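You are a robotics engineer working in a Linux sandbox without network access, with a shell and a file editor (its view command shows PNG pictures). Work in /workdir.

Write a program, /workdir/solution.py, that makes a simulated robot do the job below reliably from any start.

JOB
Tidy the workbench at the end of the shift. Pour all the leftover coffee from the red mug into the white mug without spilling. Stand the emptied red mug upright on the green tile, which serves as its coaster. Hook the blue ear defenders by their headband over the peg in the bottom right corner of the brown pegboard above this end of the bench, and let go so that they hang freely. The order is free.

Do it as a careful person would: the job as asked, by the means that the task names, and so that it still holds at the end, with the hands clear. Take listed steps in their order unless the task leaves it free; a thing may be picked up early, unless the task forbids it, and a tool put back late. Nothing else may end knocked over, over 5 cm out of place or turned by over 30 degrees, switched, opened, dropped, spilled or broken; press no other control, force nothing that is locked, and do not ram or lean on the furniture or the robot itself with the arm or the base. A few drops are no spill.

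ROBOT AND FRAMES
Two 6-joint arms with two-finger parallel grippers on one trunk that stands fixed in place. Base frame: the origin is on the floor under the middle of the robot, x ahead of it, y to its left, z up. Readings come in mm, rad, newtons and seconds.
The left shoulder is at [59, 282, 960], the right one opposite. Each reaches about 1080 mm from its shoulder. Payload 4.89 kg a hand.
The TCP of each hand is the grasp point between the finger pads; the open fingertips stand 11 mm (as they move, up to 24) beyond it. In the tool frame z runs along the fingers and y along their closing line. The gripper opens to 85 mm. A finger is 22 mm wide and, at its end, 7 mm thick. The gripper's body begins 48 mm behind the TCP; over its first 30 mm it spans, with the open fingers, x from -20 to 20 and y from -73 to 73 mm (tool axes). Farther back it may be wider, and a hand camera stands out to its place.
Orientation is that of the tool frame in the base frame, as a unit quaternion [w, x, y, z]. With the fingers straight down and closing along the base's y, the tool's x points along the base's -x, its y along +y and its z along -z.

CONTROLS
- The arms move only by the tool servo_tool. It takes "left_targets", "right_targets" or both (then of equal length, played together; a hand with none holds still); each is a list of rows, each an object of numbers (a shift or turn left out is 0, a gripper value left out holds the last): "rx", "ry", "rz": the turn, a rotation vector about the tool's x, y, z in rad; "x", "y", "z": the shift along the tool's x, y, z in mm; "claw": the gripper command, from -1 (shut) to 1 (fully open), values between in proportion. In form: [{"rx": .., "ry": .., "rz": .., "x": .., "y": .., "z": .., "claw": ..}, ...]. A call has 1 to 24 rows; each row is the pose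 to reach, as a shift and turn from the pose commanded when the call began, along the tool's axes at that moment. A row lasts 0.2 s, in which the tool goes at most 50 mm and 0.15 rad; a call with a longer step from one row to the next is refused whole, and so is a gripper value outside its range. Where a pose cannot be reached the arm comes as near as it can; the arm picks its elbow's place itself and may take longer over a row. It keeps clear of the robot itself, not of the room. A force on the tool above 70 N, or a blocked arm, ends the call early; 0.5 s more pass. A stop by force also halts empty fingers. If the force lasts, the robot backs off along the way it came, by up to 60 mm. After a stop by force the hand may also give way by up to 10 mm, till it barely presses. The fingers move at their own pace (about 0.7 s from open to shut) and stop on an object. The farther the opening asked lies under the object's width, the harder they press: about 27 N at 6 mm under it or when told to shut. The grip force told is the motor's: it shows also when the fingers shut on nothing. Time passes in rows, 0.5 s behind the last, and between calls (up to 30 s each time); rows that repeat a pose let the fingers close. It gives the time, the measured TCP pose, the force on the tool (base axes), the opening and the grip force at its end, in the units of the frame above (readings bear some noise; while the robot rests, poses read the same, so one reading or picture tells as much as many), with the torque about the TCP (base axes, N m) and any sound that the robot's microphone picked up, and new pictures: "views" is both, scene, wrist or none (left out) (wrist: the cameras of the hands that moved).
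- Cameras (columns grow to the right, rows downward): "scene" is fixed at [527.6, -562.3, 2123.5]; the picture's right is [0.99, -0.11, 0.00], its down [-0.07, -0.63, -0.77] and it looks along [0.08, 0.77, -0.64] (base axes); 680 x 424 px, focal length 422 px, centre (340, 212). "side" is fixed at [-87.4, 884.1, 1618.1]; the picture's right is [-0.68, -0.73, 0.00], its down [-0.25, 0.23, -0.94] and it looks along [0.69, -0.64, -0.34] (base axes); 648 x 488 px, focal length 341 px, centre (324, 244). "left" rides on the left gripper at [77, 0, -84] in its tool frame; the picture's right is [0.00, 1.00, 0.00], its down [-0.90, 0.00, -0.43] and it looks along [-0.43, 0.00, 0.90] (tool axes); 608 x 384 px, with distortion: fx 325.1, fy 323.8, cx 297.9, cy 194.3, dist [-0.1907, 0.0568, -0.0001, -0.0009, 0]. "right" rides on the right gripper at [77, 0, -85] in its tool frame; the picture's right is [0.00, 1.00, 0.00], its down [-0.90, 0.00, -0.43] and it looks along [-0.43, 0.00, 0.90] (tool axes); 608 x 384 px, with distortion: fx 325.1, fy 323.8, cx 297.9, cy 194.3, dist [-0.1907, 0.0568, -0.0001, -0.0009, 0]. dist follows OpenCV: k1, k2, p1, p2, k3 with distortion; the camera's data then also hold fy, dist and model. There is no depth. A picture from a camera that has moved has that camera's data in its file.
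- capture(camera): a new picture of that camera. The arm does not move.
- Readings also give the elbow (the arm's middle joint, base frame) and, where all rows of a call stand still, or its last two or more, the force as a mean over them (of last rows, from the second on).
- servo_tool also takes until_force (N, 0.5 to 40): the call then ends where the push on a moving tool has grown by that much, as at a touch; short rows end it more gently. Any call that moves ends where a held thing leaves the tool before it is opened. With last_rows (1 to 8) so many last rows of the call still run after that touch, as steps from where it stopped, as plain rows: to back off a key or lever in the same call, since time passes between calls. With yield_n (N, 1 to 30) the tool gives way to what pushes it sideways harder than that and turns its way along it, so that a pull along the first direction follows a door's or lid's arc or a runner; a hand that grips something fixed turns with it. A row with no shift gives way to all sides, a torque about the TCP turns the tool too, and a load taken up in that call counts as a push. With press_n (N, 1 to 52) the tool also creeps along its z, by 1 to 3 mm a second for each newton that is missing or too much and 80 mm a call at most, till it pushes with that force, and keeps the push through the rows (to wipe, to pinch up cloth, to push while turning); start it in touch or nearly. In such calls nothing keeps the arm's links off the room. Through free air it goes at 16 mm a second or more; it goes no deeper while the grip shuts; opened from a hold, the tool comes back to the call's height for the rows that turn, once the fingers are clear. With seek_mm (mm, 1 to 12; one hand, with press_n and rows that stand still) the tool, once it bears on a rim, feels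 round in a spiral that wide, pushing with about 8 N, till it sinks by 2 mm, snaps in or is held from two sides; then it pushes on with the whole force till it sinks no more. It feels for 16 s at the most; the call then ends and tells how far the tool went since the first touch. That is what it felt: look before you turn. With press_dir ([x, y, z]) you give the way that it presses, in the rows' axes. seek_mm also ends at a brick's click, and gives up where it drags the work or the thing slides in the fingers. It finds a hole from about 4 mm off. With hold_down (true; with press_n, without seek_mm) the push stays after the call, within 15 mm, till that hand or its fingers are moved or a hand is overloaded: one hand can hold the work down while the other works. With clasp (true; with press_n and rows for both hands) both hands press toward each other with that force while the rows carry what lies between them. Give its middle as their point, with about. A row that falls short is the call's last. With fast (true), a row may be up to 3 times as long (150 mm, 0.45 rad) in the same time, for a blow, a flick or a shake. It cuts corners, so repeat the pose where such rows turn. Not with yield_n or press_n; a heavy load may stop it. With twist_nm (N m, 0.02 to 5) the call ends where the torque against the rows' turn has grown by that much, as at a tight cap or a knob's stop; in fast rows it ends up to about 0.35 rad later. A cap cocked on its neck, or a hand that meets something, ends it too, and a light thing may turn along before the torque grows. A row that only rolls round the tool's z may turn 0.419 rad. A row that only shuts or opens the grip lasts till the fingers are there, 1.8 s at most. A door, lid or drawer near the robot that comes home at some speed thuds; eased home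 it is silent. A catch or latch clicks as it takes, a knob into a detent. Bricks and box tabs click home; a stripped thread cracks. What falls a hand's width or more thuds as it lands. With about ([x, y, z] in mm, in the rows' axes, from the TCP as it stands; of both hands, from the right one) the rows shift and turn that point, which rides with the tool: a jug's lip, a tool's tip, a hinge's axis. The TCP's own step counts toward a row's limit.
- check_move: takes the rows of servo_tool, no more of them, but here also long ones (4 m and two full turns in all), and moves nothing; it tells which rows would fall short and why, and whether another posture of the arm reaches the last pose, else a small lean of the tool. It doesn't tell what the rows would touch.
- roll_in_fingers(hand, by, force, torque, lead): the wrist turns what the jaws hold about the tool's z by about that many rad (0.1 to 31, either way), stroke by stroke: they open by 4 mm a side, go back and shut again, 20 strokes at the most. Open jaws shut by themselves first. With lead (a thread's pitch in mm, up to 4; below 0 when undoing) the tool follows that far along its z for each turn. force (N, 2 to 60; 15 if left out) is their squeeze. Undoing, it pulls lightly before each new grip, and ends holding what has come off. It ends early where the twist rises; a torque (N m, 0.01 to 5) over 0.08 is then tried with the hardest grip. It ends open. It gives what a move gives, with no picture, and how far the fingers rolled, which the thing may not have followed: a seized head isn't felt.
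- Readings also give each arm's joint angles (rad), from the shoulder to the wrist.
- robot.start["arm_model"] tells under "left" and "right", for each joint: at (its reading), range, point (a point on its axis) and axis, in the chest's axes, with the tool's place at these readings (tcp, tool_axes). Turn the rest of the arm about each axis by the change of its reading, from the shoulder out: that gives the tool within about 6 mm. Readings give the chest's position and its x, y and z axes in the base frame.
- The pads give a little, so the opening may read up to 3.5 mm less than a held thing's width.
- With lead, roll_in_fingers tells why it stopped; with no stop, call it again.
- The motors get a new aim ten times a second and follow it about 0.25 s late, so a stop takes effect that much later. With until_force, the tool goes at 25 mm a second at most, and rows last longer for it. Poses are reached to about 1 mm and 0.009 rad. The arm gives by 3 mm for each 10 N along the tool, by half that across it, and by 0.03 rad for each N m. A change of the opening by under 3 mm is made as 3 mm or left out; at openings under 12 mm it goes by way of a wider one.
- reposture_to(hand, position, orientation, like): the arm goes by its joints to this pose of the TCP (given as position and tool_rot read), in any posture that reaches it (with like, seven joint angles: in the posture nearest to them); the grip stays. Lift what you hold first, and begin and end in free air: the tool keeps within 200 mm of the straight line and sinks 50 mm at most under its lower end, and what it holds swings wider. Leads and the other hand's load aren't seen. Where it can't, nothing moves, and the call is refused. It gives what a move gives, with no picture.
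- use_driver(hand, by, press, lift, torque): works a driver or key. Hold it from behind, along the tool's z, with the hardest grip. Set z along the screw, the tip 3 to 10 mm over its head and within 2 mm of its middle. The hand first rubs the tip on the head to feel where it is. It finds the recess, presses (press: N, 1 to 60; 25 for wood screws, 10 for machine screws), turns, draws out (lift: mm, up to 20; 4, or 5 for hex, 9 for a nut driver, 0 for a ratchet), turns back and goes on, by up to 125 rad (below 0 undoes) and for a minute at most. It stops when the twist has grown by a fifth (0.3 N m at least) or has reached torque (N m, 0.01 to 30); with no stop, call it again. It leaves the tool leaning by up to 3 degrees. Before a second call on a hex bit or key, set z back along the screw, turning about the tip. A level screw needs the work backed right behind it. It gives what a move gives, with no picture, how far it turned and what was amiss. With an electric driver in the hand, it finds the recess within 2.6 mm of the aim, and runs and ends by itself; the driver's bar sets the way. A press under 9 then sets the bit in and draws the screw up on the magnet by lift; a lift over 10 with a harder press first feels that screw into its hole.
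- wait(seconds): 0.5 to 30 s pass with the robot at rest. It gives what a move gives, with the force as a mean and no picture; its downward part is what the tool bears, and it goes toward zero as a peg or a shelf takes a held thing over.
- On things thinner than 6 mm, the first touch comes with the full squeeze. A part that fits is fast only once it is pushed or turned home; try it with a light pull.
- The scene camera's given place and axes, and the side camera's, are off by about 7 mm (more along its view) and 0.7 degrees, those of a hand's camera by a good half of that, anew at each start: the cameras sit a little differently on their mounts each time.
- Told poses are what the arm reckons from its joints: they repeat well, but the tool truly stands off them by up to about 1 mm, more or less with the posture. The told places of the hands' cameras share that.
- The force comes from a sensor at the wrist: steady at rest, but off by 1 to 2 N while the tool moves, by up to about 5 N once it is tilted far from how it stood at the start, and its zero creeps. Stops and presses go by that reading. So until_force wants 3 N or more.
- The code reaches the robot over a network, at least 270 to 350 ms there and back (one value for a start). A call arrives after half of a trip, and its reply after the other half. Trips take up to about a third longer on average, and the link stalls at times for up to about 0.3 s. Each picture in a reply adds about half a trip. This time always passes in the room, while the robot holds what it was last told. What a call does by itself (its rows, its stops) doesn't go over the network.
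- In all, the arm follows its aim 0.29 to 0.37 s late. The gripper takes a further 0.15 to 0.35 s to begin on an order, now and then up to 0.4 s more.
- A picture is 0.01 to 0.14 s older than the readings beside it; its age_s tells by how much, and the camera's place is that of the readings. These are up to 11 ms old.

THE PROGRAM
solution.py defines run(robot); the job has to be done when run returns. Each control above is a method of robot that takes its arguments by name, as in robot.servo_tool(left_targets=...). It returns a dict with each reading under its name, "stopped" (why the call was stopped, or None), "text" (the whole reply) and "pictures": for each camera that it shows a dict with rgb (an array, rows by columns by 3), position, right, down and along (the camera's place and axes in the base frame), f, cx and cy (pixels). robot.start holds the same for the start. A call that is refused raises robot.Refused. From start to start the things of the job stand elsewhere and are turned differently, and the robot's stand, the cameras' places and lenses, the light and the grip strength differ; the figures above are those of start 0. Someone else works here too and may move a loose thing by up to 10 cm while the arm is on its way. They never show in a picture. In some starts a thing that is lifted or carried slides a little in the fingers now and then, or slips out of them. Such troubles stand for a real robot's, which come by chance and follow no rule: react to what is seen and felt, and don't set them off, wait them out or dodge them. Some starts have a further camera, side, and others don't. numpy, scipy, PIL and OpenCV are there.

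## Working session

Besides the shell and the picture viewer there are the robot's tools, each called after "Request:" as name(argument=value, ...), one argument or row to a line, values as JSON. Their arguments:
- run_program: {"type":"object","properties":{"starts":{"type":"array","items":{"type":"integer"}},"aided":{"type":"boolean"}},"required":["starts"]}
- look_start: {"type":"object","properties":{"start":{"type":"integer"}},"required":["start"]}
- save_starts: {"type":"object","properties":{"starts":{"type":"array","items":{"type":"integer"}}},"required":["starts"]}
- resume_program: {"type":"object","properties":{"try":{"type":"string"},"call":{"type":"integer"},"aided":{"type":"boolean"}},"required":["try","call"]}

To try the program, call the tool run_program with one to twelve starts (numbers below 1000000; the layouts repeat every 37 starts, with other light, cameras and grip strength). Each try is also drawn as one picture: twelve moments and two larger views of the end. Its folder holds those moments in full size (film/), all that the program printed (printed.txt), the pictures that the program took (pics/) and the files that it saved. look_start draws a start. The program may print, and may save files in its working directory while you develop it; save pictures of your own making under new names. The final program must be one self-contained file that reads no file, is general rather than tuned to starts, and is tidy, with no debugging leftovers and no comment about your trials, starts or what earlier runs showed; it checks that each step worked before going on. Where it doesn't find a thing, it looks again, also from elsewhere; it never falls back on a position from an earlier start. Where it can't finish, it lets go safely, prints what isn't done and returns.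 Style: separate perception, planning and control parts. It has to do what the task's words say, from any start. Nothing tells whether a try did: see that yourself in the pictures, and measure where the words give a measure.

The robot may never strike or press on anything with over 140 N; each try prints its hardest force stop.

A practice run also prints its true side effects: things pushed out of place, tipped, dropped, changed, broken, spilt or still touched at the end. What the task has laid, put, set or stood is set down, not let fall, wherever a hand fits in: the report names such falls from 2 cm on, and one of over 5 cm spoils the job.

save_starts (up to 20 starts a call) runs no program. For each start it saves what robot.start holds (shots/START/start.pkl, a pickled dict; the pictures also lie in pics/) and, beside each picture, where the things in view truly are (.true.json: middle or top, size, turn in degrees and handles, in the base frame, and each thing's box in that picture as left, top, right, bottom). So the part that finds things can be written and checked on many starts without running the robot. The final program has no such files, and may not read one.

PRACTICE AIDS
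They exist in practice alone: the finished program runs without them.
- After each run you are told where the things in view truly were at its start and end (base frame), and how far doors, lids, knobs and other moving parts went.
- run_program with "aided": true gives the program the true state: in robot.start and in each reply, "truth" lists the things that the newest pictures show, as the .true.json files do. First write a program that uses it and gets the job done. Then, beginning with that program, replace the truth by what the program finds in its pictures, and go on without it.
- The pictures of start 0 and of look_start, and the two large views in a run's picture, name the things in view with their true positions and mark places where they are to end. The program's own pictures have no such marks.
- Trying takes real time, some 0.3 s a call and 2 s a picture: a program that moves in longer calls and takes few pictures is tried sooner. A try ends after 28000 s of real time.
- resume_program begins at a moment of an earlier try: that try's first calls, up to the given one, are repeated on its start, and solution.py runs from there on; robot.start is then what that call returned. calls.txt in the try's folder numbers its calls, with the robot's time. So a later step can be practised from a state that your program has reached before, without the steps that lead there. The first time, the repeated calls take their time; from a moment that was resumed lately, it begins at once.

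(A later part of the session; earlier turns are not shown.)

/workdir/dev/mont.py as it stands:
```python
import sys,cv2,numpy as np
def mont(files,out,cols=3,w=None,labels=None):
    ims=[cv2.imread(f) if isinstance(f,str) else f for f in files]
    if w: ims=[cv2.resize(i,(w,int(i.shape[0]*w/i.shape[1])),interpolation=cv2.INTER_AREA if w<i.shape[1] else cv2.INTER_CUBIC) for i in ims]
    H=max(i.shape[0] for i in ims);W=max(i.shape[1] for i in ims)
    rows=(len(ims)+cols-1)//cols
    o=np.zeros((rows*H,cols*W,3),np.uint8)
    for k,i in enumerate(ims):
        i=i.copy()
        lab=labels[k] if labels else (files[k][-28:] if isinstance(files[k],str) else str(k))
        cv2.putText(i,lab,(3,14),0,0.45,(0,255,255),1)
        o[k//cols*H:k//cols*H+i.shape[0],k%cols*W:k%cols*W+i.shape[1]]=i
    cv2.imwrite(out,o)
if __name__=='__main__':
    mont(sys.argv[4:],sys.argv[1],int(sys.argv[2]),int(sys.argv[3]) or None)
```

```bash
cd /workdir; cat dev/parts/2_see.py; cat dev/sol.py
```

```text
# ======================================================================================
# Perception
# ======================================================================================

# Everything is found by its outline. outline(eye) gives, in the thing's own frame, points on the
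# outline as seen from eye and outward normals that stand square to the lines of sight. colour
# names a map of the picture that is about 1 higher just inside the outline than just outside.
Looks = namedtuple("Looks", "colour outline")

# The ways in which a fit may move a thing, as rows of (shift, rotation) in its own frame.
SLIDE_X, SLIDE_Y, SLIDE_Z, TURN_X, TURN_Y, TURN_Z = np.diag([1, 1, 1, 0.02, 0.02, 0.02])


def colour_maps(rgb):
    logs = np.log(cv2.GaussianBlur(rgb.astype(np.float32), (0, 0), 0.7) + 10)
    red, green, blue = logs.transpose(2, 0, 1)

    def ramp(values, low, high):
        return np.clip((values - low) / (high - low), 0, 1)

    brown = ramp(red - blue, 0.25, 0.55)
    return {"pale": logs.min(-1) / 0.45, "dark": -logs.max(-1) / 0.45, "brown": brown, "grey": 1 - brown,
            "red": ramp(red - green, 0.42, 0.65), "blue": ramp(blue - red, 0.08, 0.4),
            "green": ramp(green - np.maximum(red, blue), 0.0, 0.12),
            "shade": -np.exp(logs).mean(-1) / 70}


def finger_boxes(opening):
    """Corner points of boxes round the pads and their links, in the tool frame."""
    half = opening / 2
    boxes = [corners([-13, half - 1.5, -30], [13, half + 14, 13 + 0.25 * (FULL_OPENING - opening)]),
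             corners([-20, half - 8, -55], [20, 80, -17 + 0.25 * (FULL_OPENING - opening)])]
    return boxes + [box * [1, -1, 1] for box in boxes]


class View:
    """A picture of a hand camera, as colour maps that can be read at places in the room."""

    def __init__(self, picture, correction):
        self.picture = picture
        self.pose = frame(picture["right"], picture["along"], picture["position"]) @ correction
        self.eye = spot(self.pose)
        self.maps = colour_maps(picture["rgb"])

    def project(self, points):
        picture = self.picture
        local = ((points - self.eye) @ self.pose[:3, :3]).astype(np.float32)
        depth = np.maximum(local[..., 2], 1e-2)
        u, v = np.clip(local[..., 0] / depth, -3, 3), np.clip(local[..., 1] / depth, -3, 3)
        k1, k2, p1, p2 = picture["dist"][:4]
        r2 = u * u + v * v
        gain = 1 + r2 * (k1 + k2 * r2) + 2 * (p1 * v + p2 * u)
        pixels = np.stack([(u * gain + p2 * r2) * picture["f"] + picture["cx"],
                           (v * gain + p1 * r2) * picture["fy"] + picture["cy"]], -1)
        return np.where(local[..., 2:] > 1, pixels, -99).astype(np.float32)

    def read(self, colour, points):
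        """The map's values at these points; NaN where they are hidden or out of the picture."""
        pixels = self.project(points).reshape(-1, points.shape[-2], 2)
        values = cv2.remap(self.maps[colour], pixels, None, cv2.INTER_LINEAR, borderValue=np.nan)
        return values.reshape(points.shape[:-1])

    def hide(self, solids):
        """Blank out what lies behind convex solids, each given by points."""
        hidden = np.zeros(self.picture["rgb"].shape[:2], np.uint8)
        for points in solids:
            cv2.fillConvexPoly(hidden, cv2.convexHull(self.project(points).astype(np.int32)), 1)
        for values in self.maps.values():
            values[hidden > 0] = np.nan
        return self

    def outline(self, looks, pose):
        points, normals = looks.outline(placed(inv(pose), self.eye)[0])
        return placed(pose, points), normals @ pose[:3, :3].T

    def pixel_size(self, points):
        return norm(points - self.eye, axis=-1, keepdims=True) / self.picture["f"]

    def contrast(self, colour, points, across):
        return self.read(colour, points - across) - self.read(colour, points + across)


# ---- outlines

def crease(points, tangents, outwards, eye):
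    """An outline along an edge that stays put on the thing."""
    normals = unit(np.cross(tangents, points - eye))
    return points, normals * np.sign(dot(normals, outwards))[:, None]


def polyline(vertices, facing, step, eye):
    """An outline along straight edges that run anticlockwise round the facing direction."""
    points, tangents = [], []
    for a, b in zip(np.array(vertices[:-1], float), np.array(vertices[1:], float)):
        count = max(1, round(norm(b - a) / step))
        points += [a + (b - a) * (index + 0.5) / count for index in range(count)]
        tangents += [b - a] * count
    return crease(np.array(points), np.array(tangents), np.cross(tangents, facing), eye)


def joined(*outlines):
    return tuple(np.vstack(parts) for parts in zip(*outlines))


RING = outward(np.arange(0, 360, 7.5))
RECTANGLE = np.array([[1, 1], [-1, 1], [-1, -1], [1, -1], [1, 1]]) / 2
MUG_SOLID = np.vstack([(MUG_RADIUS + 2) * RING + height * Z for height in (0, MUG_HEIGHT + 1)])
HANDLE_SOLID = corners([35, -9, 12], [80, 9, 88])


def lining_outline(eye):
    """Where the red mug's white lining ends at the rim."""
    return crease(37.2 * RING + (MUG_HEIGHT - 0.5) * Z, np.cross(Z, RING), RING, eye)


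def mug_outline(eye):
    """The rim where the wall is turned away from the eye, else the foot."""
    facing = RING @ eye > MUG_RADIUS
    points = np.where(facing[:, None], 36 * RING + 2 * Z, MUG_RADIUS * RING + (MUG_HEIGHT - 2) * Z)
    return crease(points, np.cross(Z, RING), RING, eye)


def handle_outline(eye):
    arc = np.array([[47, 0, 77], [52, 0, 77], [57, 0, 75], [61, 0, 73], [65, 0, 69], [68, 0, 63]], float)
    normals = unit(np.cross(np.gradient(arc, axis=0), arc - eye))
    return joined((arc + 6 * normals, normals), (arc - 6 * normals, -normals))


def tile_outline(eye):
    return polyline(np.c_[RECTANGLE * TILE_SIZE[:2], np.full(5, TILE_SIZE[2] / 2)], Z, 9, eye)


def shell_surface():
    """Points and normals of one blue shell, ring by ring from the seam to the crown."""
    knots = np.linspace(0, 1, len(SHELL_PROFILE))
    depth, size = (np.interp(np.linspace(0, 1, 41), knots, values) for values in SHELL_PROFILE.T)
    oval = outward(np.arange(0, 360, 3.0))[:, :2] * CUP_AXES
    points = np.concatenate([depth[:, None, None] + np.zeros((1, len(oval), 1)), size[:, None, None] * oval], -1)
    tangents = np.roll(points, -1, 1) - np.roll(points, 1, 1)
    return points, unit(np.cross(tangents, np.gradient(points, axis=0)))


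SHELL_PROFILE = np.array([[28.5, 1.0], [33, 1.0], [44, 0.9], [52, 0.76], [57, 0.55], [60, 0.3], [61, 0.02]])
SHELL_POINTS, SHELL_NORMALS = shell_surface()


def shells_outline(eye):
    """Both shells: the rounded skyline, and the seam with the cushion where it faces the eye."""
    outlines = []
    for mirror in np.array([[1, 1, 1], [-1, 1, 1]]):
        points, normals = SHELL_POINTS * mirror, SHELL_NORMALS * mirror
        facing = dot(normals, unit(eye - points))
        rings = np.arange(len(points))
        for half in (points[0, :, 1] >= 0, points[0, :, 1] < 0):
            grazing = np.where(half, abs(facing), 1).argmin(1)
            skyline = (rings, grazing)
            keep = abs(facing[skyline]) < 0.06
            outlines.append((points[skyline][keep][::2], normals[skyline][keep][::2]))
        seam = np.flatnonzero(facing[0] > 0.15)[::3]
        outlines.append(crease(points[0, seam], np.cross(X, normals[0, seam]), -X * mirror, eye))
    return joined(*outlines)


def band_outline(eye):
    """The headband's outer skyline."""
    radial = outward(np.linspace(10, 170, 17))
    middle = radial * (BAND_RADIUS + 5) + (BAND_APEX - BAND_RADIUS) * Y
    edge = middle + np.where(dot(radial, eye - middle) < 0, 16, -16)[:, None] * np.sign(eye[2]) * Z
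    return crease(edge, np.cross(Z, radial), radial, eye)


def plate_outline(eye):
    return polyline(np.c_[np.full(5, -2), RECTANGLE * PLATE_SIZE + [0, PRONG_DROP]], X, 3, eye)


def board_outline(eye):
    """The pegboard's edges, from its bottom right corner."""
    return polyline([450 * Z, 0 * Z, 550 * Y], X, 15, eye)


def pads_outline(eye):
    """The tips of the fully open fingers."""
    half = FULL_OPENING / 2
    tip = np.array([[9.5, half + 6, 9.5], [9.5, half + 0.7, 9.5], [5, half, 10.5], [-7, half, 10.3],
                    [-10.4, half, 4], [-10.5, half, -18]])
    sight = np.array([10, half, 0]) - eye
    return joined(*(polyline(points, -mirror[1] * sight * mirror, 1.5, eye)
                    for mirror in np.array([[1, 1, 1], [1, -1, 1]])
                    for points in (tip[:2] * mirror, tip[2:4] * mirror, tip[4:] * mirror)))


LOOKS = {RED: Looks("pale", lining_outline), WHITE: Looks("pale", mug_outline),
         TILE: Looks("green", tile_outline), DEFENDERS: Looks("blue", shells_outline)}
BAND, PLATE = Looks("dark", band_outline), Looks("grey", plate_outline)
BOARD, PADS = Looks("brown", board_outline), Looks("shade", pads_outline)


# ---- matching outlines

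def support(contrasts, share=0.6):
    """How well an outline shows, from 0 to 1; less if under that share of it is in view."""
    seen = np.isfinite(contrasts).sum(-1)
    return np.nansum(np.clip(contrasts, 0, 1), -1) / np.maximum(seen, share * contrasts.shape[-1])


def match(view, looks, pose, share=0.6):
    points, normals = view.outline(looks, pose)
    across = normals * np.maximum(2.0, 2.2 * view.pixel_size(points))
    return support(view.contrast(looks.colour, points, across), share)


def scan(view, looks, seeds, offsets, count=4, share=0.6):
    """The best few poses among the seeds, each shifted by whichever offset suits it best."""
    results = []
    for seed in seeds:
        points, normals = view.outline(looks, seed)
        scores = support(view.contrast(looks.colour, points + offsets[:, None], 4.5 * normals), share)
        results.append((scores.max(), shift(offsets[scores.argmax()]) @ seed))
    return [pose for score, pose in sorted(results, key=lambda result: -result[0])[:count] if score > 0.3]


def fit(views, looks, pose, freedoms, spans=(7, 4, 2.5, 2)):
    """Move a pose within its freedoms until the outline lies on the edges in the pictures."""
    freedoms = np.array(freedoms)
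    for span in spans:
        rows, misses, weights = [], [], []
        for view in views:
            points, normals = view.outline(looks, pose)
            size = view.pixel_size(points)
            steps = np.maximum(span, 2 * size) * np.linspace(-1, 1, 41)
            edges = view.contrast(looks.colour, points[:, None] + steps[..., None] * normals[:, None],
                                  1.2 * (size * normals)[:, None])
            edges = np.nan_to_num(edges) * np.isfinite(edges).all(1, keepdims=True)
            strength = edges.max(1)
            peak = np.maximum(edges - 0.8 * strength[:, None], 0) + 1e-9
            misses.append(dot(peak, steps) / peak.sum(1))
            weights.append(np.clip(strength - 0.15, 0, 0.5) * 2)
            local, turned = placed(inv(pose), points), normals @ pose[:3, :3]
            rows.append(np.c_[turned, np.cross(local, turned)] @ freedoms.T)
        rows, misses, weights = np.vstack(rows), np.concatenate(misses), np.concatenate(weights)
        move, trust = np.zeros(len(freedoms)), weights
        for _ in range(6):
            move = np.linalg.solve((rows.T * trust) @ rows + 0.1 * np.eye(len(move)), (rows.T * trust) @ misses)
            trust = weights / (1 + ((misses - rows @ move) / (0.25 * span)) ** 2) ** 2
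        twist = move @ freedoms
        pose = pose @ shift(twist[:3]) @ spin(twist[3:])
    return pose


def lattice(reach, step, axes=(X, Y)):
    steps = np.arange(-reach, reach + 0.1, step)
    return np.array(list(product(steps, repeat=len(axes)))) @ np.array(axes)


# ---- the camera, the pegboard and the peg

def calibrate(pictures, tool):
    """The correction to the told camera pose that puts the open fingertips where they show."""
    brightest = np.max([picture["rgb"] for picture in pictures], axis=0)
    view = View({**pictures[-1], "rgb": brightest}, np.eye(4))
    seeds = tool @ shift(np.outer((-12, -6, 0, 6, 12), CAMERA_MOUNT[:3, 2]))
    offsets = lattice(12, 2, view.pose[:3, :2].T)
    freedoms = [SLIDE_X, SLIDE_Y, SLIDE_Z, np.r_[0, 0, 0, 0.02 * CAMERA_MOUNT[:3, 2]]]
    fits = [fit([view], PADS, seed, freedoms, (4, 3, 2, 1, 1)) for seed in scan(view, PADS, seeds, offsets)]
    seen = max(fits, key=lambda pose: match(view, PADS, pose), default=None)
    if seen is None or match(view, PADS, seen) < 0.6:
        return None
    return inv(view.pose) @ tool @ inv(seen) @ view.pose


def sight_corner(view):
    """The direction from the camera to the pegboard's bottom right corner, if it is in view."""
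    ahead = outward(heading(view.pose[:3, 2]))
    right, down = np.meshgrid(np.linspace(-1.3, 1.3, 651), np.linspace(-0.8, 0.9, 426))
    rays = ahead + right[..., None] * np.cross(ahead, Z) - down[..., None] * Z
    brown = view.read("brown", view.eye + 1000 * rays)
    mask = cv2.morphologyEx((brown > 0.5).astype(np.uint8), cv2.MORPH_OPEN, np.ones((5, 5)))
    count, labels, stats, _ = cv2.connectedComponentsWithStats(mask)
    for label in 1 + np.argsort(-stats[1:, cv2.CC_STAT_AREA]):
        rows, columns = np.nonzero(labels == label)
        if len(rows) < 2500:
            break
        edge = np.percentile(columns, 99.7)
        near = abs(columns - edge) < 6
        row, column = rows[near].max(), int(edge)
        beside, below = brown[max(row - 50, 0):row, column + 6:column + 30], brown[row + 8:row + 24, column - 20:column]
        if down[rows.min(), 0] < -0.1 and all(part.size and (part < 0.5).mean() > 0.7 for part in (beside, below)):
            return unit(rays[row, column])
    return None


def crossing(eyes, rays):
    """The point nearest to all lines of sight, and by how much the worst of them misses it."""
    across = np.eye(3) - np.einsum("ni,nj->nij", rays, rays)
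    point = np.linalg.solve(across.sum(0) + 1e-9 * np.eye(3), np.einsum("nij,nj->i", across, eyes))
    return point, norm(np.einsum("nij,nj->ni", across, point - np.array(eyes)), axis=1).max()


def find_board(views):
    """The pose of the pegboard's bottom right corner, from views taken at different places."""
    sights = [(view, sight_corner(view)) for view in views]
    sights = [(view, ray) for view, ray in sights if ray is not None]
    if len(sights) < 2:
        return None
    views, rays = zip(*sights)
    corner, miss = crossing([view.eye for view in views], np.array(rays))

    def score(pose):
        return np.mean([match(view, BOARD, pose, 0.4) for view in views])

    seeds = shift(corner) @ turn(Z, heading(rays[0]) + np.arange(-75, 76, 5))
    fits = (fit(views, BOARD, seed, [SLIDE_X, SLIDE_Y, SLIDE_Z, TURN_Z / 4], (20, 12, 6, 4)) for seed in seeds)
    board = max(fits, key=score)
    return board if miss < 20 and score(board) > 0.6 else None


def find_peg(views, board):
    """The pose of the peg nearest to the pegboard's corner, from views taken at different places."""
    seeds = board @ shift([[0, left, up] for left, up in product(range(30, 200, 60), range(30, 480, 60))])
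    sights = []
    for view in views:
        fits = [fit([view], PLATE, seed, [SLIDE_Y, SLIDE_Z])
                for seed in scan(view, PLATE, seeds, lattice(30, 3, board[:3, 1:3].T), 8)]
        fits = [pose for pose in fits if match(view, PLATE, pose) > 0.55]
        if fits:
            sights.append((view, min(fits, key=lambda pose: norm(spot(pose) - spot(board)))))
    if len(sights) < 2:
        return None
    eyes = np.array([view.eye for view, _ in sights])
    point, miss = crossing(eyes, unit(np.array([spot(pose) for _, pose in sights]) - eyes))
    peg = shift(point - spot(board)) @ board
    if miss > 5 or abs(spot(inv(board) @ peg)[0]) > 30:
        return None
    return fit([view for view, _ in sights], PLATE, peg, [SLIDE_X, SLIDE_Y, SLIDE_Z], (3, 2))


# ---- the things on the bench

def with_handle(view, mug, colour):
    """The mug's pose turned to where its handle shows best, and how well it does."""
    poses = mug @ turn(Z, np.arange(0, 360, 6))
    handle = Looks(colour, handle_outline)
    best = max(poses, key=lambda pose: match(view, handle, pose))
    best = fit([view], handle, best, [TURN_Z], (4, 3))
    return best, match(view, handle, best)


def is_red(view, mug):
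    near_side = MUG_RADIUS * outward(heading(view.eye - spot(mug)) + np.array([-25, 0, 25]))
    wall = spot(mug) + np.vstack([near_side + height * Z for height in (25, 45, 65)])
    return support(view.read("red", wall)) > 0.4 or with_handle(view, mug, "red")[1] > 0.55


def settle(view, name, pose):
    """Fit a resting thing from a rough pose. Gives the pose and how sure it is, from 0 to 1."""
    looks = LOOKS[name]
    if name == DEFENDERS:
        flat = turn(X, BAND_DROOP)[:3, :3].T
        freedoms = [SLIDE_X, np.r_[flat.T @ Y, 0, 0, 0], np.r_[0, 0, 0, 0.02 * flat.T @ Z]]
        x, y, _ = spot(fit([view], looks, pose, freedoms))
        turned = [fit([view], looks, resting(name, x, y, heading(pose[:3, 0]) + half), freedoms)
                  for half in (0, 180)]
        pose = max(turned, key=lambda option: match(view, BAND, option))
    else:
        pose = fit([view], looks, pose, [SLIDE_X, SLIDE_Y] + [TURN_Z] * (name == TILE))
    if name in (RED, WHITE) and is_red(view, pose) != (name == RED):
        return pose, 0.0
    return pose, match(view, looks, pose, 0.45 if name == TILE else 0.6)


def find(view, name, places):
    """The pose of a thing that rests within 30 mm of one of these places, if it shows there."""
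    looks = LOOKS[name]
    if name in (TILE, DEFENDERS):
        around = places[:, None] + lattice(45, 9) + (60 if name == DEFENDERS else 8) * Z
        places = places[support(view.read(looks.colour, around), 1) > 0.12]
    yaws = range(0, 180, 10) if name in (TILE, DEFENDERS) else [0]
    seeds = [resting(name, x, y, yaw) for (x, y, _), yaw in product(places, yaws)]
    results = [settle(view, name, pose) for pose in scan(view, looks, seeds, lattice(30, 5), 6, 0.5)]
    pose, sureness = max(results, key=lambda result: result[1], default=(None, 0))
    if sureness < 0.62:
        return None
    return with_handle(view, pose, "red" if name == RED else "pale")[0] if name in (RED, WHITE) else pose


import sys,json,pickle,time,glob,os
PARTS=sorted(glob.glob('/workdir/dev/parts/[0-9]_*.py'))
for f in PARTS: exec(compile(open(f).read(),f,'exec'))
from mont import mont
np.set_printoptions(precision=1,suppress=True,linewidth=200)
def load(path):
    p=json.load(open(path+'.json'));p={k:(np.array(v) if isinstance(v,list) else v) for k,v in p.items()}
    p['rgb']=cv2.imread(path+'.png')[:,:,::-1].copy();return p
def truth(things):
    o={};mugs=[t for t in things if t['name']=='mug'];peg=room=None
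    for n,m in zip((RED,WHITE),mugs):
        c=np.array(m['centre'])-19*outward(m['yaw']);o[n]=resting(n,c[0],c[1],m['yaw'])
    for t in things:
        if t['name']=='subway tile':o[TILE]=resting(TILE,*t['centre'][:2],t['yaw'])
        if t['name']=='ear defenders':
            c=np.array(t['centre'])-46*outward(t['yaw']+90);o[DEFENDERS]=resting(DEFENDERS,c[0],c[1],t['yaw'])
        if 'hook' in t['name']:
            peg=shift(t['top'])@turn(Z,t['yaw']+90)@shift([28,0,0]);room=peg@shift([0,-80,-1602])
    return o,peg,room
def start_truth(i): return truth(json.load(open(f'/workdir/shots/{i%37}/pics/000_scene.true.json'))['things'])
def tool_of(p): return frame(p['right'],p['along'],p['position'])@inv(CAMERA_MOUNT)
def mkview(p,fix=np.eye(4),opening=85,hide=True):
    v=View(p,fix)
    if hide:v.hide([placed(tool_of(p),b) for b in finger_boxes(opening)])
    return v
def draw(view,items,s=1,colour=None):
    im=view.picture['rgb'][:,:,::-1].copy()
    if colour: im=cv2.cvtColor((np.nan_to_num(view.maps[colour],nan=.5)*255).astype(np.uint8),cv2.COLOR_GRAY2BGR)
    else: im[np.isnan(view.maps['pale'])]//=2;im[np.isnan(view.maps['pale']),0]+=60
    im=cv2.resize(im,None,fx=s,fy=s,interpolation=cv2.INTER_CUBIC)
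    for looks,pose in items:
        if pose is None:continue
        P,N=view.outline(looks,pose);a=view.project(P);b=view.project(P+2*N)
        for u,v in zip(a,b):
            cv2.line(im,tuple(((u+.5)*s).astype(int)),tuple(((v+.5)*s).astype(int)),(0,255,255),1);cv2.circle(im,tuple(((u+.5)*s).astype(int)),1,(0,255,0),-1)
    return im
def err(a,b,mod=360):
    if a is None:return 'none'
    d=spot(a)-spot(b);y=(heading(a[:3,0])-heading(b[:3,0])+mod/2)%mod-mod/2
    return f'({d[0]:.1f},{d[1]:.1f},{y:.1f})'
```

```bash
cd /workdir; cat dev/parts/3_plan.py
```

```text
# ======================================================================================
# Planning
# ======================================================================================

MARGIN = 15.0           # kept from the furniture
LIFT = 118.0            # takes a thing over all else on the bench
CUP_OPENING = 61.0      # leaves room for one finger between the cups
PEEK_PITCH = 58.0       # the tool's slope when it looks past the mug that it holds
POUR_FROM, POUR_TO = 45.0, 106.0

# Poses of the tool that belong together, the way to the first, and what was chosen for them.
Plan = namedtuple("Plan", "route poses choice")


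class Arm:
    """Closed-form kinematics of one arm, with the elbow up and the wrist unflipped."""

    UPPER, FORE, WRIST_OFFSET, WRIST_LINK, HAND = 425.0, 392.0, 134.0, 100.0, 242.0

    def __init__(self, side, start):
        model = start["arm_model"][side]
        self.sign = 1.0 if side == "left" else -1.0
        self.base = np.add(start["chest position"], model["point"][0])
        self.limits = np.delete(model["range"], 2, axis=0).T

    def _plane(self, swing):
        """The direction in which the arm reaches, and the one across it toward the trunk."""
        ahead = outward(np.degrees(swing))
        return ahead, self.sign * np.cross(ahead, Z)

    def links(self, joints):
        """Tool poses, and balls that cover the arm, from the shoulder to the wrist."""
        ahead, across = self._plane(-self.sign * joints[:, 0])

        def leaning(angle):
            return np.sin(angle)[:, None] * ahead + np.cos(angle)[:, None] * Z

        wrist_angle = joints[:, 1] + joints[:, 2] - joints[:, 3]
        link = leaning(wrist_angle + np.pi / 2)
        pointing = np.cos(joints[:, 4:5]) * across - np.sin(joints[:, 4:5]) * leaning(wrist_angle)
        upper = self.UPPER * leaning(joints[:, 1])
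        fore = self.FORE * leaning(joints[:, 1] + joints[:, 2])
        elbow = self.base + upper
        knuckle = elbow + fore + self.WRIST_OFFSET * across
        wrist = knuckle + self.WRIST_LINK * link
        tools = frame(-link, pointing, wrist + self.HAND * pointing)
        tools = tools @ spin(-self.sign * joints[:, 5:6] * Z)
        parts = [(self.base + 138 * across + share * upper, 66) for share in (0, 0.25, 0.5, 0.75, 1)]
        parts += [(elbow + share * fore, 52) for share in np.linspace(0, 1, 7)]
        parts += [(knuckle - 65 * across, 50), (knuckle - 15 * link, 55), (knuckle + 45 * link, 48),
                  (wrist - 15 * pointing, 55), (wrist + 55 * pointing, 46)]
        return tools, np.stack([balls(radius, centres) for centres, radius in parts], 1)

    def solve(self, tools):
        """Joint angles for tool poses, and how far (rad) they keep from limits and singular postures."""
        pointing = tools[:, :3, 2]
        wrist = spot(tools) - self.HAND * pointing - self.base
        radius = norm(wrist[:, :2], axis=1)
        sidestep = np.arcsin(np.minimum(self.WRIST_OFFSET / radius, 1))
        swing = np.radians(heading(wrist)) + self.sign * sidestep
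        ahead, across = self._plane(swing)
        bend = np.arccos(np.clip(dot(across, pointing), -1, 1))
        wrist_angle = np.arctan2(-dot(pointing, ahead), -pointing[:, 2])
        link = np.cos(wrist_angle)[:, None] * ahead - np.sin(wrist_angle)[:, None] * Z
        knuckle = wrist - self.WRIST_LINK * link
        reach, height = dot(knuckle, ahead), knuckle[:, 2]
        cosine = (reach ** 2 + height ** 2 - self.UPPER ** 2 - self.FORE ** 2) / (2 * self.UPPER * self.FORE)
        elbow = np.arccos(np.clip(cosine, -1, 1))
        shoulder = np.arctan2(reach, height) - np.arctan2(
            self.FORE * np.sin(elbow), self.UPPER + self.FORE * np.cos(elbow))
        nod = (shoulder + elbow - wrist_angle + 1.3) % (2 * np.pi) - 1.3
        roll = np.arctan2(dot(tools[:, :3, 0], np.cross(link, pointing)), -dot(tools[:, :3, 0], link))
        joints = np.stack([-self.sign * swing, shoulder, elbow, nod, bend, -self.sign * roll], 1)
        slack = np.min([(joints - self.limits[0]).min(1) - 0.01, (self.limits[1] - joints).min(1) - 0.01,
                        np.sin(bend) - 0.28, elbow - 0.2, 0.95 - sidestep], axis=0)
        return joints, slack


def box_gap(spheres, boxes):
    """Least distance from each set of balls to the boxes."""
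    centres = spheres[:, :, None, :3]
    excess = np.maximum(boxes[:, 0] - centres, centres - boxes[:, 1])
    distance = norm(np.maximum(excess, 0), axis=-1) + np.minimum(excess.max(-1), 0)
    return (distance - spheres[:, :, 3:]).min((1, 2))


def ball_gap(spheres, others):
    """Least distance from each set of balls to other balls."""
    a, b = spheres[..., :3], others[..., :3]
    square = dot(a, a)[..., None] + dot(b, b)[..., None, :] - 2 * a @ b.swapaxes(-1, -2)
    return (np.sqrt(np.maximum(square, 0)) - spheres[..., 3:] - others[..., None, :, 3]).min((1, 2))


def travel(joints, others):
    """A measure of the effort to go between postures."""
    steps = abs(joints - others) * [2, 2, 1.5, 1, 1, 0.7]
    return steps.max(-1) + 0.2 * steps.sum(-1)


def cheapest(costs, count):
    return [index for index in np.argsort(costs)[:count] if np.isfinite(costs[index])]


def pitched(pitch):
    """The tool pointing along x and down by this much, with its camera on top."""
    return turn(Y, pitch) @ frame(Z, X)


def aimed(eyes, target, picture_down, above=6.0):
    """Tool poses whose camera sees the target from these places, so far above the picture's middle."""
    along = target - np.asarray(eyes, float)
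    return frame(np.cross(picture_down, along), along, eyes) @ turn(X, -above) @ inv(CAMERA_MOUNT)


def mug_grasps():
    """Side grasps whose fingers and body clear the handle, each with a penalty."""
    front, behind = (45, 38, 52, 25, 10), (145, 160, 175)
    for pitch, height, short, headings, penalty in (
            (30, 60, 5, front, 0), (45, 64, 3, front, 1), (58, 65, 0, front, 2.5),
            (48, 70, 2, behind[1:], 3), (58, 67, 0, behind, 4)):
        for off, sign in product(headings, (1, -1)):
            grasp = turn(Z, sign * off) @ shift(height * Z) @ pitched(pitch) @ shift(-short * Z)
            yield grasp, penalty + (0.03 * abs(off - 45) if off in front else 0)


def cup_grasps():
    """Grasps of one ear cup from above, with the camera away from the headband, each with a penalty."""
    for side, low, tilt, twist in product((-1, 1), (0, 12, 22), (20, 12, 28), (0, 4, -4, 7, -7)):
        grasp = shift([side * CUP_MIDDLE, -low, 18]) @ turn(Z, twist) @ turn(X, tilt) @ frame(-Y, -Z)
        yield grasp, 0.09 * low + 0.05 * abs(tilt - 20) + 0.6 * abs(twist)


def mug_approach(mug, grasp):
    """Tool poses from above and behind a mug to the grasp."""
    tool = mug @ grasp
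    back = -0.57 * outward(heading(tool[..., :3, 2])) + 0.82 * Z
    return np.stack([shift(distance * back) @ tool for distance in (95, 60, 30, 0)], -3)


def cup_approach(defenders, grasp):
    return defenders @ grasp @ shift(np.outer((95, 60, 30, 0), -Z))


def pouring(white, grasp, direction, lip, tilts):
    """Tool poses that tip the held mug toward a direction, its lip staying over the white mug.

    lip is the heading of the pouring lip in the held mug's frame.
    """
    height = np.interp(tilts, (0, 28, 45, 55, 68, 80), (112, 100, 46, 34, 24, 21))
    height += max(0, 0.6 * (abs(wrapped(lip - heading(grasp[:3, 2]))) - 45))    # a finger is under the lip
    over = shift(np.outer(height + MUG_HEIGHT, Z) - 10 * X)
    tipped = turn(Y, tilts) @ shift([-MUG_RADIUS, 0, -MUG_HEIGHT]) @ turn(Z, -lip) @ grasp
    return shift(spot(white)) @ turn(Z, direction)[..., None, :, :] @ over @ tipped


def presenting(peg, lean, skew):
    """The ear defenders with their cups on the board and the headband, leaning in, over the peg."""
    cups = [-CUP_AXES[1] - 0.42 * abs(skew), 0, PRONG_TIP + 26 - BAND_APEX]
    return peg @ shift(cups) @ turn(Z, skew) @ turn(Y, lean) @ frame(-Y, -X)


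class Planner:
    """Chooses reachable poses and ways for one arm that keep clear of everything known."""

    BULGES = np.array(list(product((0, -80, -170, -280, 90), (0, 100, -100, 220, -220), (0, 50, 120, 220))))

    def __init__(self, arm, things):
        self.arm = arm
        self.things = things
        self.room = None
        self.other_arm = np.zeros((0, 4))

    # ---- what is free

    def check(self, tools, load=None, opening=FULL_OPENING, touch=(), extra=()):
        """Joint angles, their slack and the clearance, for tool poses.

        touch names what may be touched: things, or the load to let it meet the furniture.
        extra lists more boxes to keep out of.
        """
        joints, slack = self.arm.solve(tools)
        gap = np.full(len(tools), -np.inf)
        reached = slack > -0.1
        if not reached.any():
            return joints, slack, gap
        arm = self.arm.links(joints[reached])[1]
        hand = placed_balls(tools[reached], hand_balls(opening))
        laden = hand
        if load:
            carried = placed_balls(tools[reached] @ inv(load.grasp), SOLIDS[load.name])
            laden = np.concatenate([hand, carried], 1)
        moving = np.concatenate([arm[:, 5:], laden], 1)
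        gaps = [ball_gap(laden, arm[:, :12]), ball_gap(arm[:, 14:], arm[:, :5]),
                box_gap(moving, TRUNK) - MARGIN]
        if len(self.other_arm):
            gaps.append(ball_gap(moving, self.other_arm) - 2 * MARGIN)
        solids = [placed_balls(pose, SOLIDS[name]) for name, pose in self.things.items()
                  if name in SOLIDS and name not in touch and not (load and name == load.name)]
        if solids:
            gaps.append(2 * ball_gap(moving, np.vstack(solids)) - 6)
        if self.room is not None:
            body = np.concatenate([arm, hand if load and load.name in touch else laden], 1)
            body[..., :3] = placed(inv(self.room), body[..., :3])
            gaps.append(box_gap(body, np.concatenate([FURNITURE, *extra])) - MARGIN)
        gap[reached] = np.min(gaps, axis=0)
        return joints, slack, gap

    def rate(self, sequences, **conditions):
        """The cost of each sequence of poses (infinite if it can't be run), and its joint angles."""
        count, length = sequences.shape[:2]
        joints, slack, gap = self.check(sequences.reshape(-1, 4, 4), **conditions)
        joints = joints.reshape(count, length, 6)
        slack, gap = slack.reshape(count, length).min(1), gap.reshape(count, length).min(1)
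        jump = abs(np.diff(joints, axis=1, prepend=joints[:, :1])).max((1, 2))
        cost = np.clip(20 - gap, 0, 20) / 8 + np.clip(0.15 - slack, 0, 1) * 12
        return np.where((slack > 0) & (gap > 0) & (jump < 1.2), cost, np.inf), joints

    def route(self, start, goal, load=None, opening=FULL_OPENING):
        """Tool poses from start to goal, over all that is on the bench; a held mug stays level."""
        shares = np.linspace(0, 1, 97)
        ends = self.arm.solve(np.stack([start, goal]))[0]
        if load and load.name == RED:
            swing = wrapped(heading(goal[:3, 1]) - heading(start[:3, 1]))
            ways = []
            for angle, span in product((swing, swing - np.copysign(360, swing)),
                                       ((0, 1), (0.25, 0.75), (0, 0.55), (0.45, 1))):
                way = turn(Z, np.interp(shares, span, (0, angle))) @ between(start, turn(Z, -angle) @ goal, shares)
                way[:, :3, 3] = spot(between(start, goal, shares))
                ways.append(way)
        else:
            ways = [self.arm.links(np.linspace(*ends, len(shares)))[0], between(start, goal, shares)]
        conditions = dict(load=load, opening=opening, extra=(BENCH_CLUTTER, PEG_SPACE))
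        bulges = shift(self.BULGES[:, None] * np.sin(np.pi * shares)[:, None])
        for way in ways:
            costs = self.rate(bulges[:, 8:-8:4] @ way[8:-8:4], **conditions)[0] + norm(self.BULGES, axis=1) / 90
            for index in cheapest(costs, 4):
                path = bulges[index] @ way
                joints, slack, gap = self.check(path, **conditions)
                if (slack.min() > min(0, slack[0]) - 0.005 and gap.min() > min(0, gap[0], gap[-1]) - 1
                        and abs(np.diff(joints, axis=0)).max() < 0.3):
                    return path
        return None

    def _best(self, what, start, sequences, costs, choices, serves=None, **conditions):
        """The cheapest sequence to whose first pose there is a route and which serves what follows."""
        costs = costs + travel(self.arm.solve(sequences[:, 0])[0], self.arm.solve(start[None])[0])
        for index in cheapest(costs, 16 if serves else 5):
            route = self.route(start, sequences[index, 0], **conditions)
            if route is not None:
                plan = Plan(route, sequences[index], choices[index])
                if serves is None or serves(plan):
                    return plan
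        raise Setback(f"there is no clear way to {what}")

    # ---- looking

    def reach(self, start, tools, penalties=0.0, **conditions):
        """A plan to the handiest of these poses."""
        costs = self.rate(tools[:, None], extra=(BENCH_CLUTTER, PEG_SPACE), **conditions)[0] + penalties
        return self._best("a viewpoint", start, tools[:, None], costs, tools, **conditions)

    def look_down(self, start, target, distance, **conditions):
        """A plan to see a place on the bench from as nearly overhead as is handy."""
        roll, lean = np.array(list(product(range(0, 360, 20), (0, 12, -12, 24, -24, 36, -36)))).T
        slant = turn(Z, roll) @ turn(Y, lean)
        tools = aimed(target + distance * slant[:, :3, 2], target, slant[:, :3, 0])
        return self.reach(start, tools, 0.15 * abs(lean), **conditions)

    def peek(self, start, target, load, onward):
        """A plan to see a place on the bench over the rim of the held mug, on the way to a further pose."""
        direction, height = np.array(list(product(range(0, 360, 15), (305, 345)))).T
        rise = BENCH_TOP + height - target[2]
        eyes = target + rise[:, None] * (Z - outward(direction) / np.tan(np.radians(63)))
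        tools = turn(Z, direction) @ pitched(PEEK_PITCH)
        tools = shift(eyes - spot(tools @ CAMERA_MOUNT)) @ tools
        detour = 1.5 * travel(self.arm.solve(tools)[0], self.arm.solve(onward[None])[0])
        return self.reach(start, tools, 0.01 * height + detour, load=load, opening=2 * MUG_RADIUS)

    # ---- the ear defenders

    def _hangs(self, peg, grasp):
        choices = list(product((17, 12, 22, 8), (0, 6, -6, 12, -12)))
        out = -peg[:3, 0]
        steps = shift([100 * out, 40 * out, -4 * out, 6 * out - 60 * Z, 90 * out - 45 * Z])
        sequences = np.stack([steps @ presenting(peg, *choice) @ grasp for choice in choices])
        costs = self.rate(sequences, load=Load(DEFENDERS, grasp), opening=CUP_OPENING, touch=[DEFENDERS])[0]
        return sequences, costs + [0.15 * abs(lean - 17) + 0.2 * abs(skew) for lean, skew in choices], choices

    def hang(self, start, peg, load):
        """A plan to a place in front of the peg; the choice is the lean and skew to present at."""
        return self._best("the peg", start, *self._hangs(peg, load.grasp), load=load, opening=CUP_OPENING)

    def pick_defenders(self, start, peg):
        """A plan to a grasp, its choice, with which they can be hung."""
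        grasps, penalties = zip(*cup_grasps())
        sequences = np.stack([cup_approach(self.things[DEFENDERS], grasp) for grasp in grasps])
        lifted = np.concatenate([sequences, shift(LIFT * Z) @ sequences[:, -1:]], 1)
        costs = self.rate(lifted, opening=CUP_OPENING, touch=[DEFENDERS])[0] + penalties
        for index in np.flatnonzero(np.isfinite(costs)):
            costs[index] += self._hangs(peg, grasps[index])[1].min()
        return self._best("the ear defenders", start, sequences, costs, grasps, opening=CUP_OPENING)

    # ---- the mug

    def _pours(self, grasp):
        approach = heading(grasp[:3, 2])
        offsets = [off for off in (0, 20, -20, 40, -40, 65, -65, 90, -90)
                   if abs(wrapped(approach + off)) > 34]
        directions = np.arange(0, 360, 15)
        tilts = np.array([0, 20, 35, 47, 60, 72, 84, 95, POUR_TO + 4])
        sequences = np.concatenate([pouring(self.things[WHITE], grasp, directions, approach + off, tilts)
                                    for off in offsets])
        costs, joints = self.rate(sequences, load=Load(RED, grasp), opening=2 * MUG_RADIUS)
        costs += 0.06 * abs(np.repeat(offsets, len(directions))) + 0.3 * travel(joints[:, 0], joints[:, -1])
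        return sequences, costs, [(to, approach + off) for off, to in product(offsets, directions)]

    def _stands(self, foot, grasp):
        yaws = np.arange(0, 360, 10) - heading(grasp[:3, 2])
        mugs = shift(foot) @ turn(Z, yaws)
        down = shift(np.outer((LIFT, 60, 0), Z)) @ (mugs @ grasp)[:, None]
        costs = self.rate(down, load=Load(RED, grasp), touch=[RED])[0]
        return down, np.maximum(costs, self.rate(mug_approach(mugs, grasp), touch=[RED])[0]), yaws

    def pour(self, start, load):
        """A plan to a place over the white mug; the choice is the direction and lip to pour with."""
        return self._best("pour", start, *self._pours(load.grasp), load=load, opening=2 * MUG_RADIUS)

    def stand(self, start, foot, load):
        """A plan to a place over the point where the held mug is to stand."""
        return self._best("stand the mug", start, *self._stands(foot, load.grasp),
                          load=load, opening=2 * MUG_RADIUS)

    def pick_mug(self, start, to_pour):
        """A plan to a grasp, its choice, that serves for the pouring, if any, and for the tile."""
        grasps, penalties = zip(*mug_grasps())
        sequences = mug_approach(self.things[RED], np.stack(grasps))
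        lifted = np.concatenate([sequences, shift(LIFT * Z) @ sequences[:, -1:]], 1)
        costs, joints = self.rate(lifted, touch=[RED])
        costs += penalties
        coaster = placed(self.things[TILE], TILE_SIZE[2] * Z)[0]
        for index in np.flatnonzero(np.isfinite(costs)):
            stages = [self._pours(grasps[index])] if to_pour else []
            total, last = np.zeros(1), joints[index, -1:]
            for poses, stage_costs, _ in stages + [self._stands(coaster, grasps[index])]:
                first = self.arm.solve(poses[:, 0])[0]
                total = (total + travel(first[:, None], last)).min(1) + stage_costs
                last = first
            costs[index] += total.min()

        def serves(plan):
            tool, load = shift(LIFT * Z) @ plan.poses[-1], Load(RED, plan.choice)
            try:
                return self.stand(self.pour(tool, load).poses[0] if to_pour else tool, coaster, load)
            except Setback:
                return None

        return self._best("the red mug", start, sequences, costs, grasps, serves)
```

```bash
cd /workdir; cat dev/lib0.py; cat dev/e2.py; cat dev/e3.py; cat dev/mont.py; ls runs/004_start0/pics | head -80 | tr '\n' ' '
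```

```text
import numpy as np, cv2, pickle
from scipy.spatial.transform import Rotation as Rot
def unit(v):
    v=np.asarray(v,float); return v/np.linalg.norm(v,axis=-1,keepdims=True)
def T_(R,p):
    T=np.eye(4);T[:3,:3]=R;T[:3,3]=p;return T
def rotv(v): return Rot.from_rotvec(v).as_matrix()
UP=np.array([0,0,1.])
CAM_R=Rot.from_matrix([[0,-0.9026,-0.4304],[1,0,0],[0,-0.4304,0.9026]]).as_matrix()
CAM_T=T_(CAM_R,[77,0,-84])
class Kin:
    def __init__(s,side):
        s.s=1. if side=='left' else -1.
        s.B=np.array([60,420*s.s,960.])
    def frames(s,q):
        q=np.atleast_2d(q);k=s.s
        a=-k*q[:,0]; Z=np.zeros_like(a)
        f=np.stack([np.cos(a),np.sin(a),Z],1); m=-k*np.stack([-np.sin(a),np.cos(a),Z],1)
        up=lambda t: np.sin(t)[:,None]*f+np.cos(t)[:,None]*UP
        th=q[:,1]+q[:,2]-q[:,3]
        u=up(th+np.pi/2); d=-up(th)
        z=np.cos(q[:,4:5])*m+np.sin(q[:,4:5])*d
        x0=-u;y0=np.cross(z,x0); b=-k*q[:,5:6]
        x=np.cos(b)*x0+np.sin(b)*y0
        E=s.B+425*up(q[:,1]); W1=E+392*up(q[:,1]+q[:,2]); W=W1+134*m+100*u
        T=np.tile(np.eye(4),(len(q),1,1));T[:,:3,0]=x;T[:,:3,1]=np.cross(z,x);T[:,:3,2]=z;T[:,:3,3]=W+242*z
        return T,E,W1,W,m,u
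    def fk(s,q): return s.frames(q)[0][0]
    def ik(s,T,flip=1):
        T=np.asarray(T).reshape(-1,4,4);k=s.s
        z=T[:,:3,2];W=T[:,:3,3]-242*z-s.B
        r=np.hypot(W[:,0],W[:,1]); ok=r>140
        a=np.arctan2(W[:,1],W[:,0])+k*np.arcsin(np.clip(134/r,-1,1));Z=np.zeros_like(a)
        f=np.stack([np.cos(a),np.sin(a),Z],1); m=-k*np.stack([-np.sin(a),np.cos(a),Z],1)
        q6=flip*np.arccos(np.clip((m*z).sum(1),-1,1))
        th=np.arctan2(-flip*(z*f).sum(1),-flip*z[:,2])
        u=np.cos(th)[:,None]*f-np.sin(th)[:,None]*UP
        P=W-100*u; h=(P*f).sum(1);v=P[:,2]
        c=(h*h+v*v-425**2-392**2)/(2*425*392); ok&=abs(c)<1
        q4=np.arccos(np.clip(c,-1,1)); q2=np.arctan2(h,v)-np.arctan2(392*np.sin(q4),425+392*np.cos(q4))
        q5=(q2+q4-th+1.3)%(2*np.pi)-1.3
        x=T[:,:3,0]; b=np.arctan2((x*np.cross(z,-u)).sum(1),-(x*u).sum(1))
        q=np.stack([-k*a,q2,q4,q5,q6,-k*b],1)
        ok&=(q>LO).all(1)&(q<HI).all(1)
        return q,ok
LO=np.array([-2.96,-1.65,0.035,-1.15,-2.96,-3.05]);HI=np.array([2.96,1.95,2.86,4.76,2.96,3.05])
def look(eye,at,down):
    al=unit(np.array(at,float)-eye); r=unit(np.cross(down,al)); d=np.cross(al,r)
    return T_(np.stack([r,d,al],1),eye)@np.linalg.inv(CAM_T)
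class Arm:
    def __init__(s,robot,side):
        s.r=robot;s.side=side;s.st=robot.start;s.kin=Kin(side);s.n=0
    @property
    def T(s):
        w,x,y,z=s.st[s.side+'_tool_rot'];return T_(Rot.from_quat([x,y,z,w]).as_matrix(),s.st[s.side+'_position'])
    @property
    def q(s): return np.delete(np.array(s.st[s.side+'_joint angles']),2)
    def rows(s,Ts,claw=None):
        I=np.linalg.inv(s.T);o=[]
        for T in Ts:
            D=I@T;v=Rot.from_matrix(D[:3,:3]).as_rotvec()
            d=dict(zip(('x','y','z','rx','ry','rz'),map(float,[*D[:3,3],*v])))
            if claw is not None:d['claw']=claw
            o.append(d)
        return o
    def play(s,Ts,claw=None,**k):
        for i in range(0,len(Ts),24):
            s.st=s.r.servo_tool(**{s.side+'_targets':s.rows(Ts[i:i+24],claw)},**k)
            if s.st['stopped']: print('STOP',s.st['stopped']);return False
        return True
    def line(s,T,v=40,w=0.12,claw=None,ease=True,**k):
        A=s.T;rv=Rot.from_matrix(A[:3,:3].T@T[:3,:3]).as_rotvec();dp=T[:3,3]-A[:3,3]
        n=max(1,int(np.ceil((1.5 if ease else 1)*max(np.linalg.norm(dp)/v,np.linalg.norm(rv)/w))))
        t=np.arange(1,n+1)/n
        if ease:t=t*t*(3-2*t)
        return s.play([T_(A[:3,:3]@rotv(rv*x),A[:3,3]+dp*x) for x in t],claw,**k)
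    def joint(s,T,flip=1):
        q,ok=s.kin.ik(T,flip)
        if not ok[0]: print('no ik',q);return False
        Ts=s.kin.frames(np.linspace(s.q,q[0],400))[0]
        dp=np.linalg.norm(np.diff(Ts[:,:3,3],axis=0),axis=1);dr=Rot.from_matrix(Ts[:-1,:3,:3].transpose(0,2,1)@Ts[1:,:3,:3]).magnitude()
        c=np.r_[0,np.cumsum(np.maximum(dp/38,dr/0.11))];n=int(np.ceil(c[-1]))+1
        return s.play([Ts[min(399,np.searchsorted(c,c[-1]*(i+1)/n))] for i in range(n)]+[T])
    def grip(s,c,n=3):
        s.st=s.r.servo_tool(**{s.side+'_targets':[{'claw':c}]*n})
    def snap(s,cam=None):
        r=s.r.capture(camera=cam or s.side);s.last=r;return r['pictures'][cam or s.side]
    def show(s,t=''):
        g=lambda k:s.st.get(s.side+'_'+k)
        print(t,s.st['time_s'],g('position'),'F',g('contact_force'),'M',g('moment'),'w',g('gripper_width'),g('grip_force'),'q',s.q.tolist(),s.st['stopped'])
def run(robot):
    a=Arm(robot,'left');b=Arm(robot,'right')
    th={t['name']:t for t in robot.start['truth']}
    e=th['ear defenders'];yaw=np.radians(e['yaw']);al=np.radians(9.5);g=np.radians(20)
    ex=np.array([np.cos(yaw),np.sin(yaw),0]);h=np.array([-np.sin(yaw),np.cos(yaw),0])
    ey=h*np.cos(al)-UP*np.sin(al);E=T_(np.stack([ex,ey,np.cross(ex,ey)],1),np.array(e['centre'])-46*h)
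    z=np.array([0,np.sin(g),-np.cos(g)]);x=np.array([0,-np.cos(g),-np.sin(g)])
    G=T_(np.stack([x,np.cross(z,x),z],1),[-35,0,22])
    up=lambda T,d:T_(T[:3,:3],T[:3,3]+np.array(d,float))
    back=lambda T,d:T@T_(np.eye(3),[0,0,-d])
    def ed():
        for t in a.last.get('truth',[]):
            if t['name']=='ear defenders':print('   ',t)
    a.grip(0.41,1)
    a.joint(back(E@G,90));a.show('pre');a.snap()
    a.line(E@G,v=10,until_force=6);a.show('down');a.snap()
    a.grip(-1,1);a.show('shut');a.snap()
    a.line(up(a.T,[0,0,40]),v=10);a.st=robot.wait(seconds=1);a.show('lift');a.snap();ed()
    a.line(up(a.T,[0,0,200]),v=30)
    def H(tilt,x,z):
        t=np.radians(tilt);ey=np.array([np.sin(t),0,np.cos(t)]);ez=np.array([-np.cos(t),0,np.sin(t)])
        return T_(np.stack([np.cross(ey,ez),ey,ez],1),np.array([x,382,z])-137*ey)@G
    a.joint(H(15,900,1640));a.st=robot.wait(seconds=1);a.show('front');a.snap();a.snap('side');ed()
    b.st=a.st
    b.line(up(b.T,[0,0,150]))
    T=look(np.array([720,0,1500.]),[980,382,1560],UP);print(b.kin.ik(T))
    b.joint(T);b.show('R');b.snap();a.st=b.st
    a.line(H(15,985,1640),v=20);
    for x in (990,995,1000,1004,1008,1012,1016):
        a.play([H(15,x,1640)]*4);a.show(f'x{x}')
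    b.snap();a.snap('side');ed()
    a.play([H(15,1006,1640)]*2)
    a.line(H(15,1006,1590),v=3,until_force=4,ease=False);a.show('seat')
    a.st=robot.wait(seconds=1);a.show('seat');b.snap();a.snap('side');ed()
    a.grip(0.45,1);a.show('open');b.snap()
    a.line(back(a.T,100),v=15);a.show('back');b.snap();a.snap()
    a.st=robot.wait(seconds=3);a.snap('side');ed()
def run(robot):
    a=Arm(robot,'left');b=Arm(robot,'right')
    mugs=[dict(centre=[601,136],yaw=-105),dict(centre=[758,300],yaw=0)];tile=dict(centre=[881,111])
    def foot(m):
        y=np.radians(m['yaw']);return np.array([m['centre'][0]-19*np.cos(y),m['centre'][1]-19*np.sin(y),860])
    up=lambda T,d:T_(T[:3,:3],T[:3,3]+np.array(d,float))
    back=lambda T,d:T@T_(np.eye(3),[0,0,-d])
    Rz=lambda d:rotv(UP*np.radians(d))
    def tru():
        for t in a.last.get('truth',[]):
            if t['name']=='mug':print('   ',t)
    p=np.radians(30);z=np.array([np.cos(p),0,-np.sin(p)]);x=np.array([np.sin(p),0,np.cos(p)])
    G=T_(np.stack([x,np.cross(z,x),z],1),np.array([0,0,58])-3*z)
    M=T_(Rz(-55),foot(mugs[0]));W=foot(mugs[1])
    T=look(np.array([400,-10,1070.]),[740,300,960],UP);print(b.kin.ik(T))
    b.line(up(b.T,[-130,0,0]));b.joint(T);b.snap();a.st=b.st
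    a.grip(1,1);a.line(up(a.T,[-250,0,-50]));a.joint(up(back(M@G,80),[0,0,120]));a.line(back(M@G,80));a.show('pre');a.snap()
    a.line(M@G,v=10,until_force=5);a.show('in');a.snap()
    a.grip(-1,1);a.show('shut');a.snap()
    a.line(up(a.T,[0,0,30]),v=5);a.st=robot.wait(seconds=1);a.show('lift');a.snap();tru()
    a.line(up(a.T,[0,0,100]),v=15)
    hd=-90;d=Rz(hd)[:,0]
    def P(t):
        r=np.radians(t);R=Rz(hd)@rotv([0,r,0]);h=min(130,max(20,31/max(np.tan(r),1e-3)+10)) if t<89 else 20
        return T_(R,W-8*d+UP*(95+h)-R@[39,0,95])@G
    a.line(P(0),v=20,w=0.06);a.show('over');a.snap();b.snap()
    a.play([P(t) for t in np.linspace(0,50,25)[1:]]);a.show('50');a.snap();b.snap()
    for t0 in (50,62,74,86,98):
        a.play([P(t) for t in np.linspace(t0,t0+12,11)[1:]]);a.show(str(t0+12));a.snap();b.snap();tru()
    a.st=robot.wait(seconds=2);a.show('held');a.snap();b.snap()
    a.play([P(t) for t in np.linspace(110,0,37)[1:]]);a.st=robot.wait(seconds=1);a.show('back');a.snap();b.snap();tru()
    D=T_(Rz(-75),[tile['centre'][0],tile['centre'][1],868])@G
    a.line(up(D,[0,0,130]),v=25,w=0.08);a.snap()
    a.line(up(D,[0,0,15]),v=20)
    a.line(up(D,[0,0,-8]),v=2,until_force=4,ease=False);a.show('down')
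    a.grip(1,1);a.line(back(a.T,90),v=15);a.snap();a.line(up(a.T,[0,0,120]))
    a.joint(look(np.array([740,290,1150.]),[758,300,900],np.array([0,1,0])));a.snap();tru()
import sys,cv2,numpy as np
def mont(files,out,cols=3,w=None,labels=None):
    ims=[cv2.imread(f) if isinstance(f,str) else f for f in files]
    if w: ims=[cv2.resize(i,(w,int(i.shape[0]*w/i.shape[1])),interpolation=cv2.INTER_AREA if w<i.shape[1] else cv2.INTER_CUBIC) for i in ims]
    H=max(i.shape[0] for i in ims);W=max(i.shape[1] for i in ims)
    rows=(len(ims)+cols-1)//cols
    o=np.zeros((rows*H,cols*W,3),np.uint8)
    for k,i in enumerate(ims):
        i=i.copy()
        lab=labels[k] if labels else (files[k][-28:] if isinstance(files[k],str) else str(k))
        cv2.putText(i,lab,(3,14),0,0.45,(0,255,255),1)
        o[k//cols*H:k//cols*H+i.shape[0],k%cols*W:k%cols*W+i.shape[1]]=i
    cv2.imwrite(out,o)
if __name__=='__main__':
    mont(sys.argv[4:],sys.argv[1],int(sys.argv[2]),int(sys.argv[3]) or None)
000_left.json 000_left.png 000_right.json 000_right.png 000_scene.json 000_scene.png 000_side.json 000_side.png 002_left.json 002_left.png 005_left.json 005_left.png 007_left.json 007_left.png 010_left.json 010_left.png 013_left.json 013_left.png 017_left.json 017_left.png 020_left.json 020_left.png 022_left.json 022_left.png 025_left.json 025_left.png 027_left.json 027_left.png 030_left.json 030_left.png 032_left.json 032_left.png 035_left.json 035_left.png 037_left.json 037_left.png 040_left.json 040_left.png 042_left.json 042_left.png 
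```

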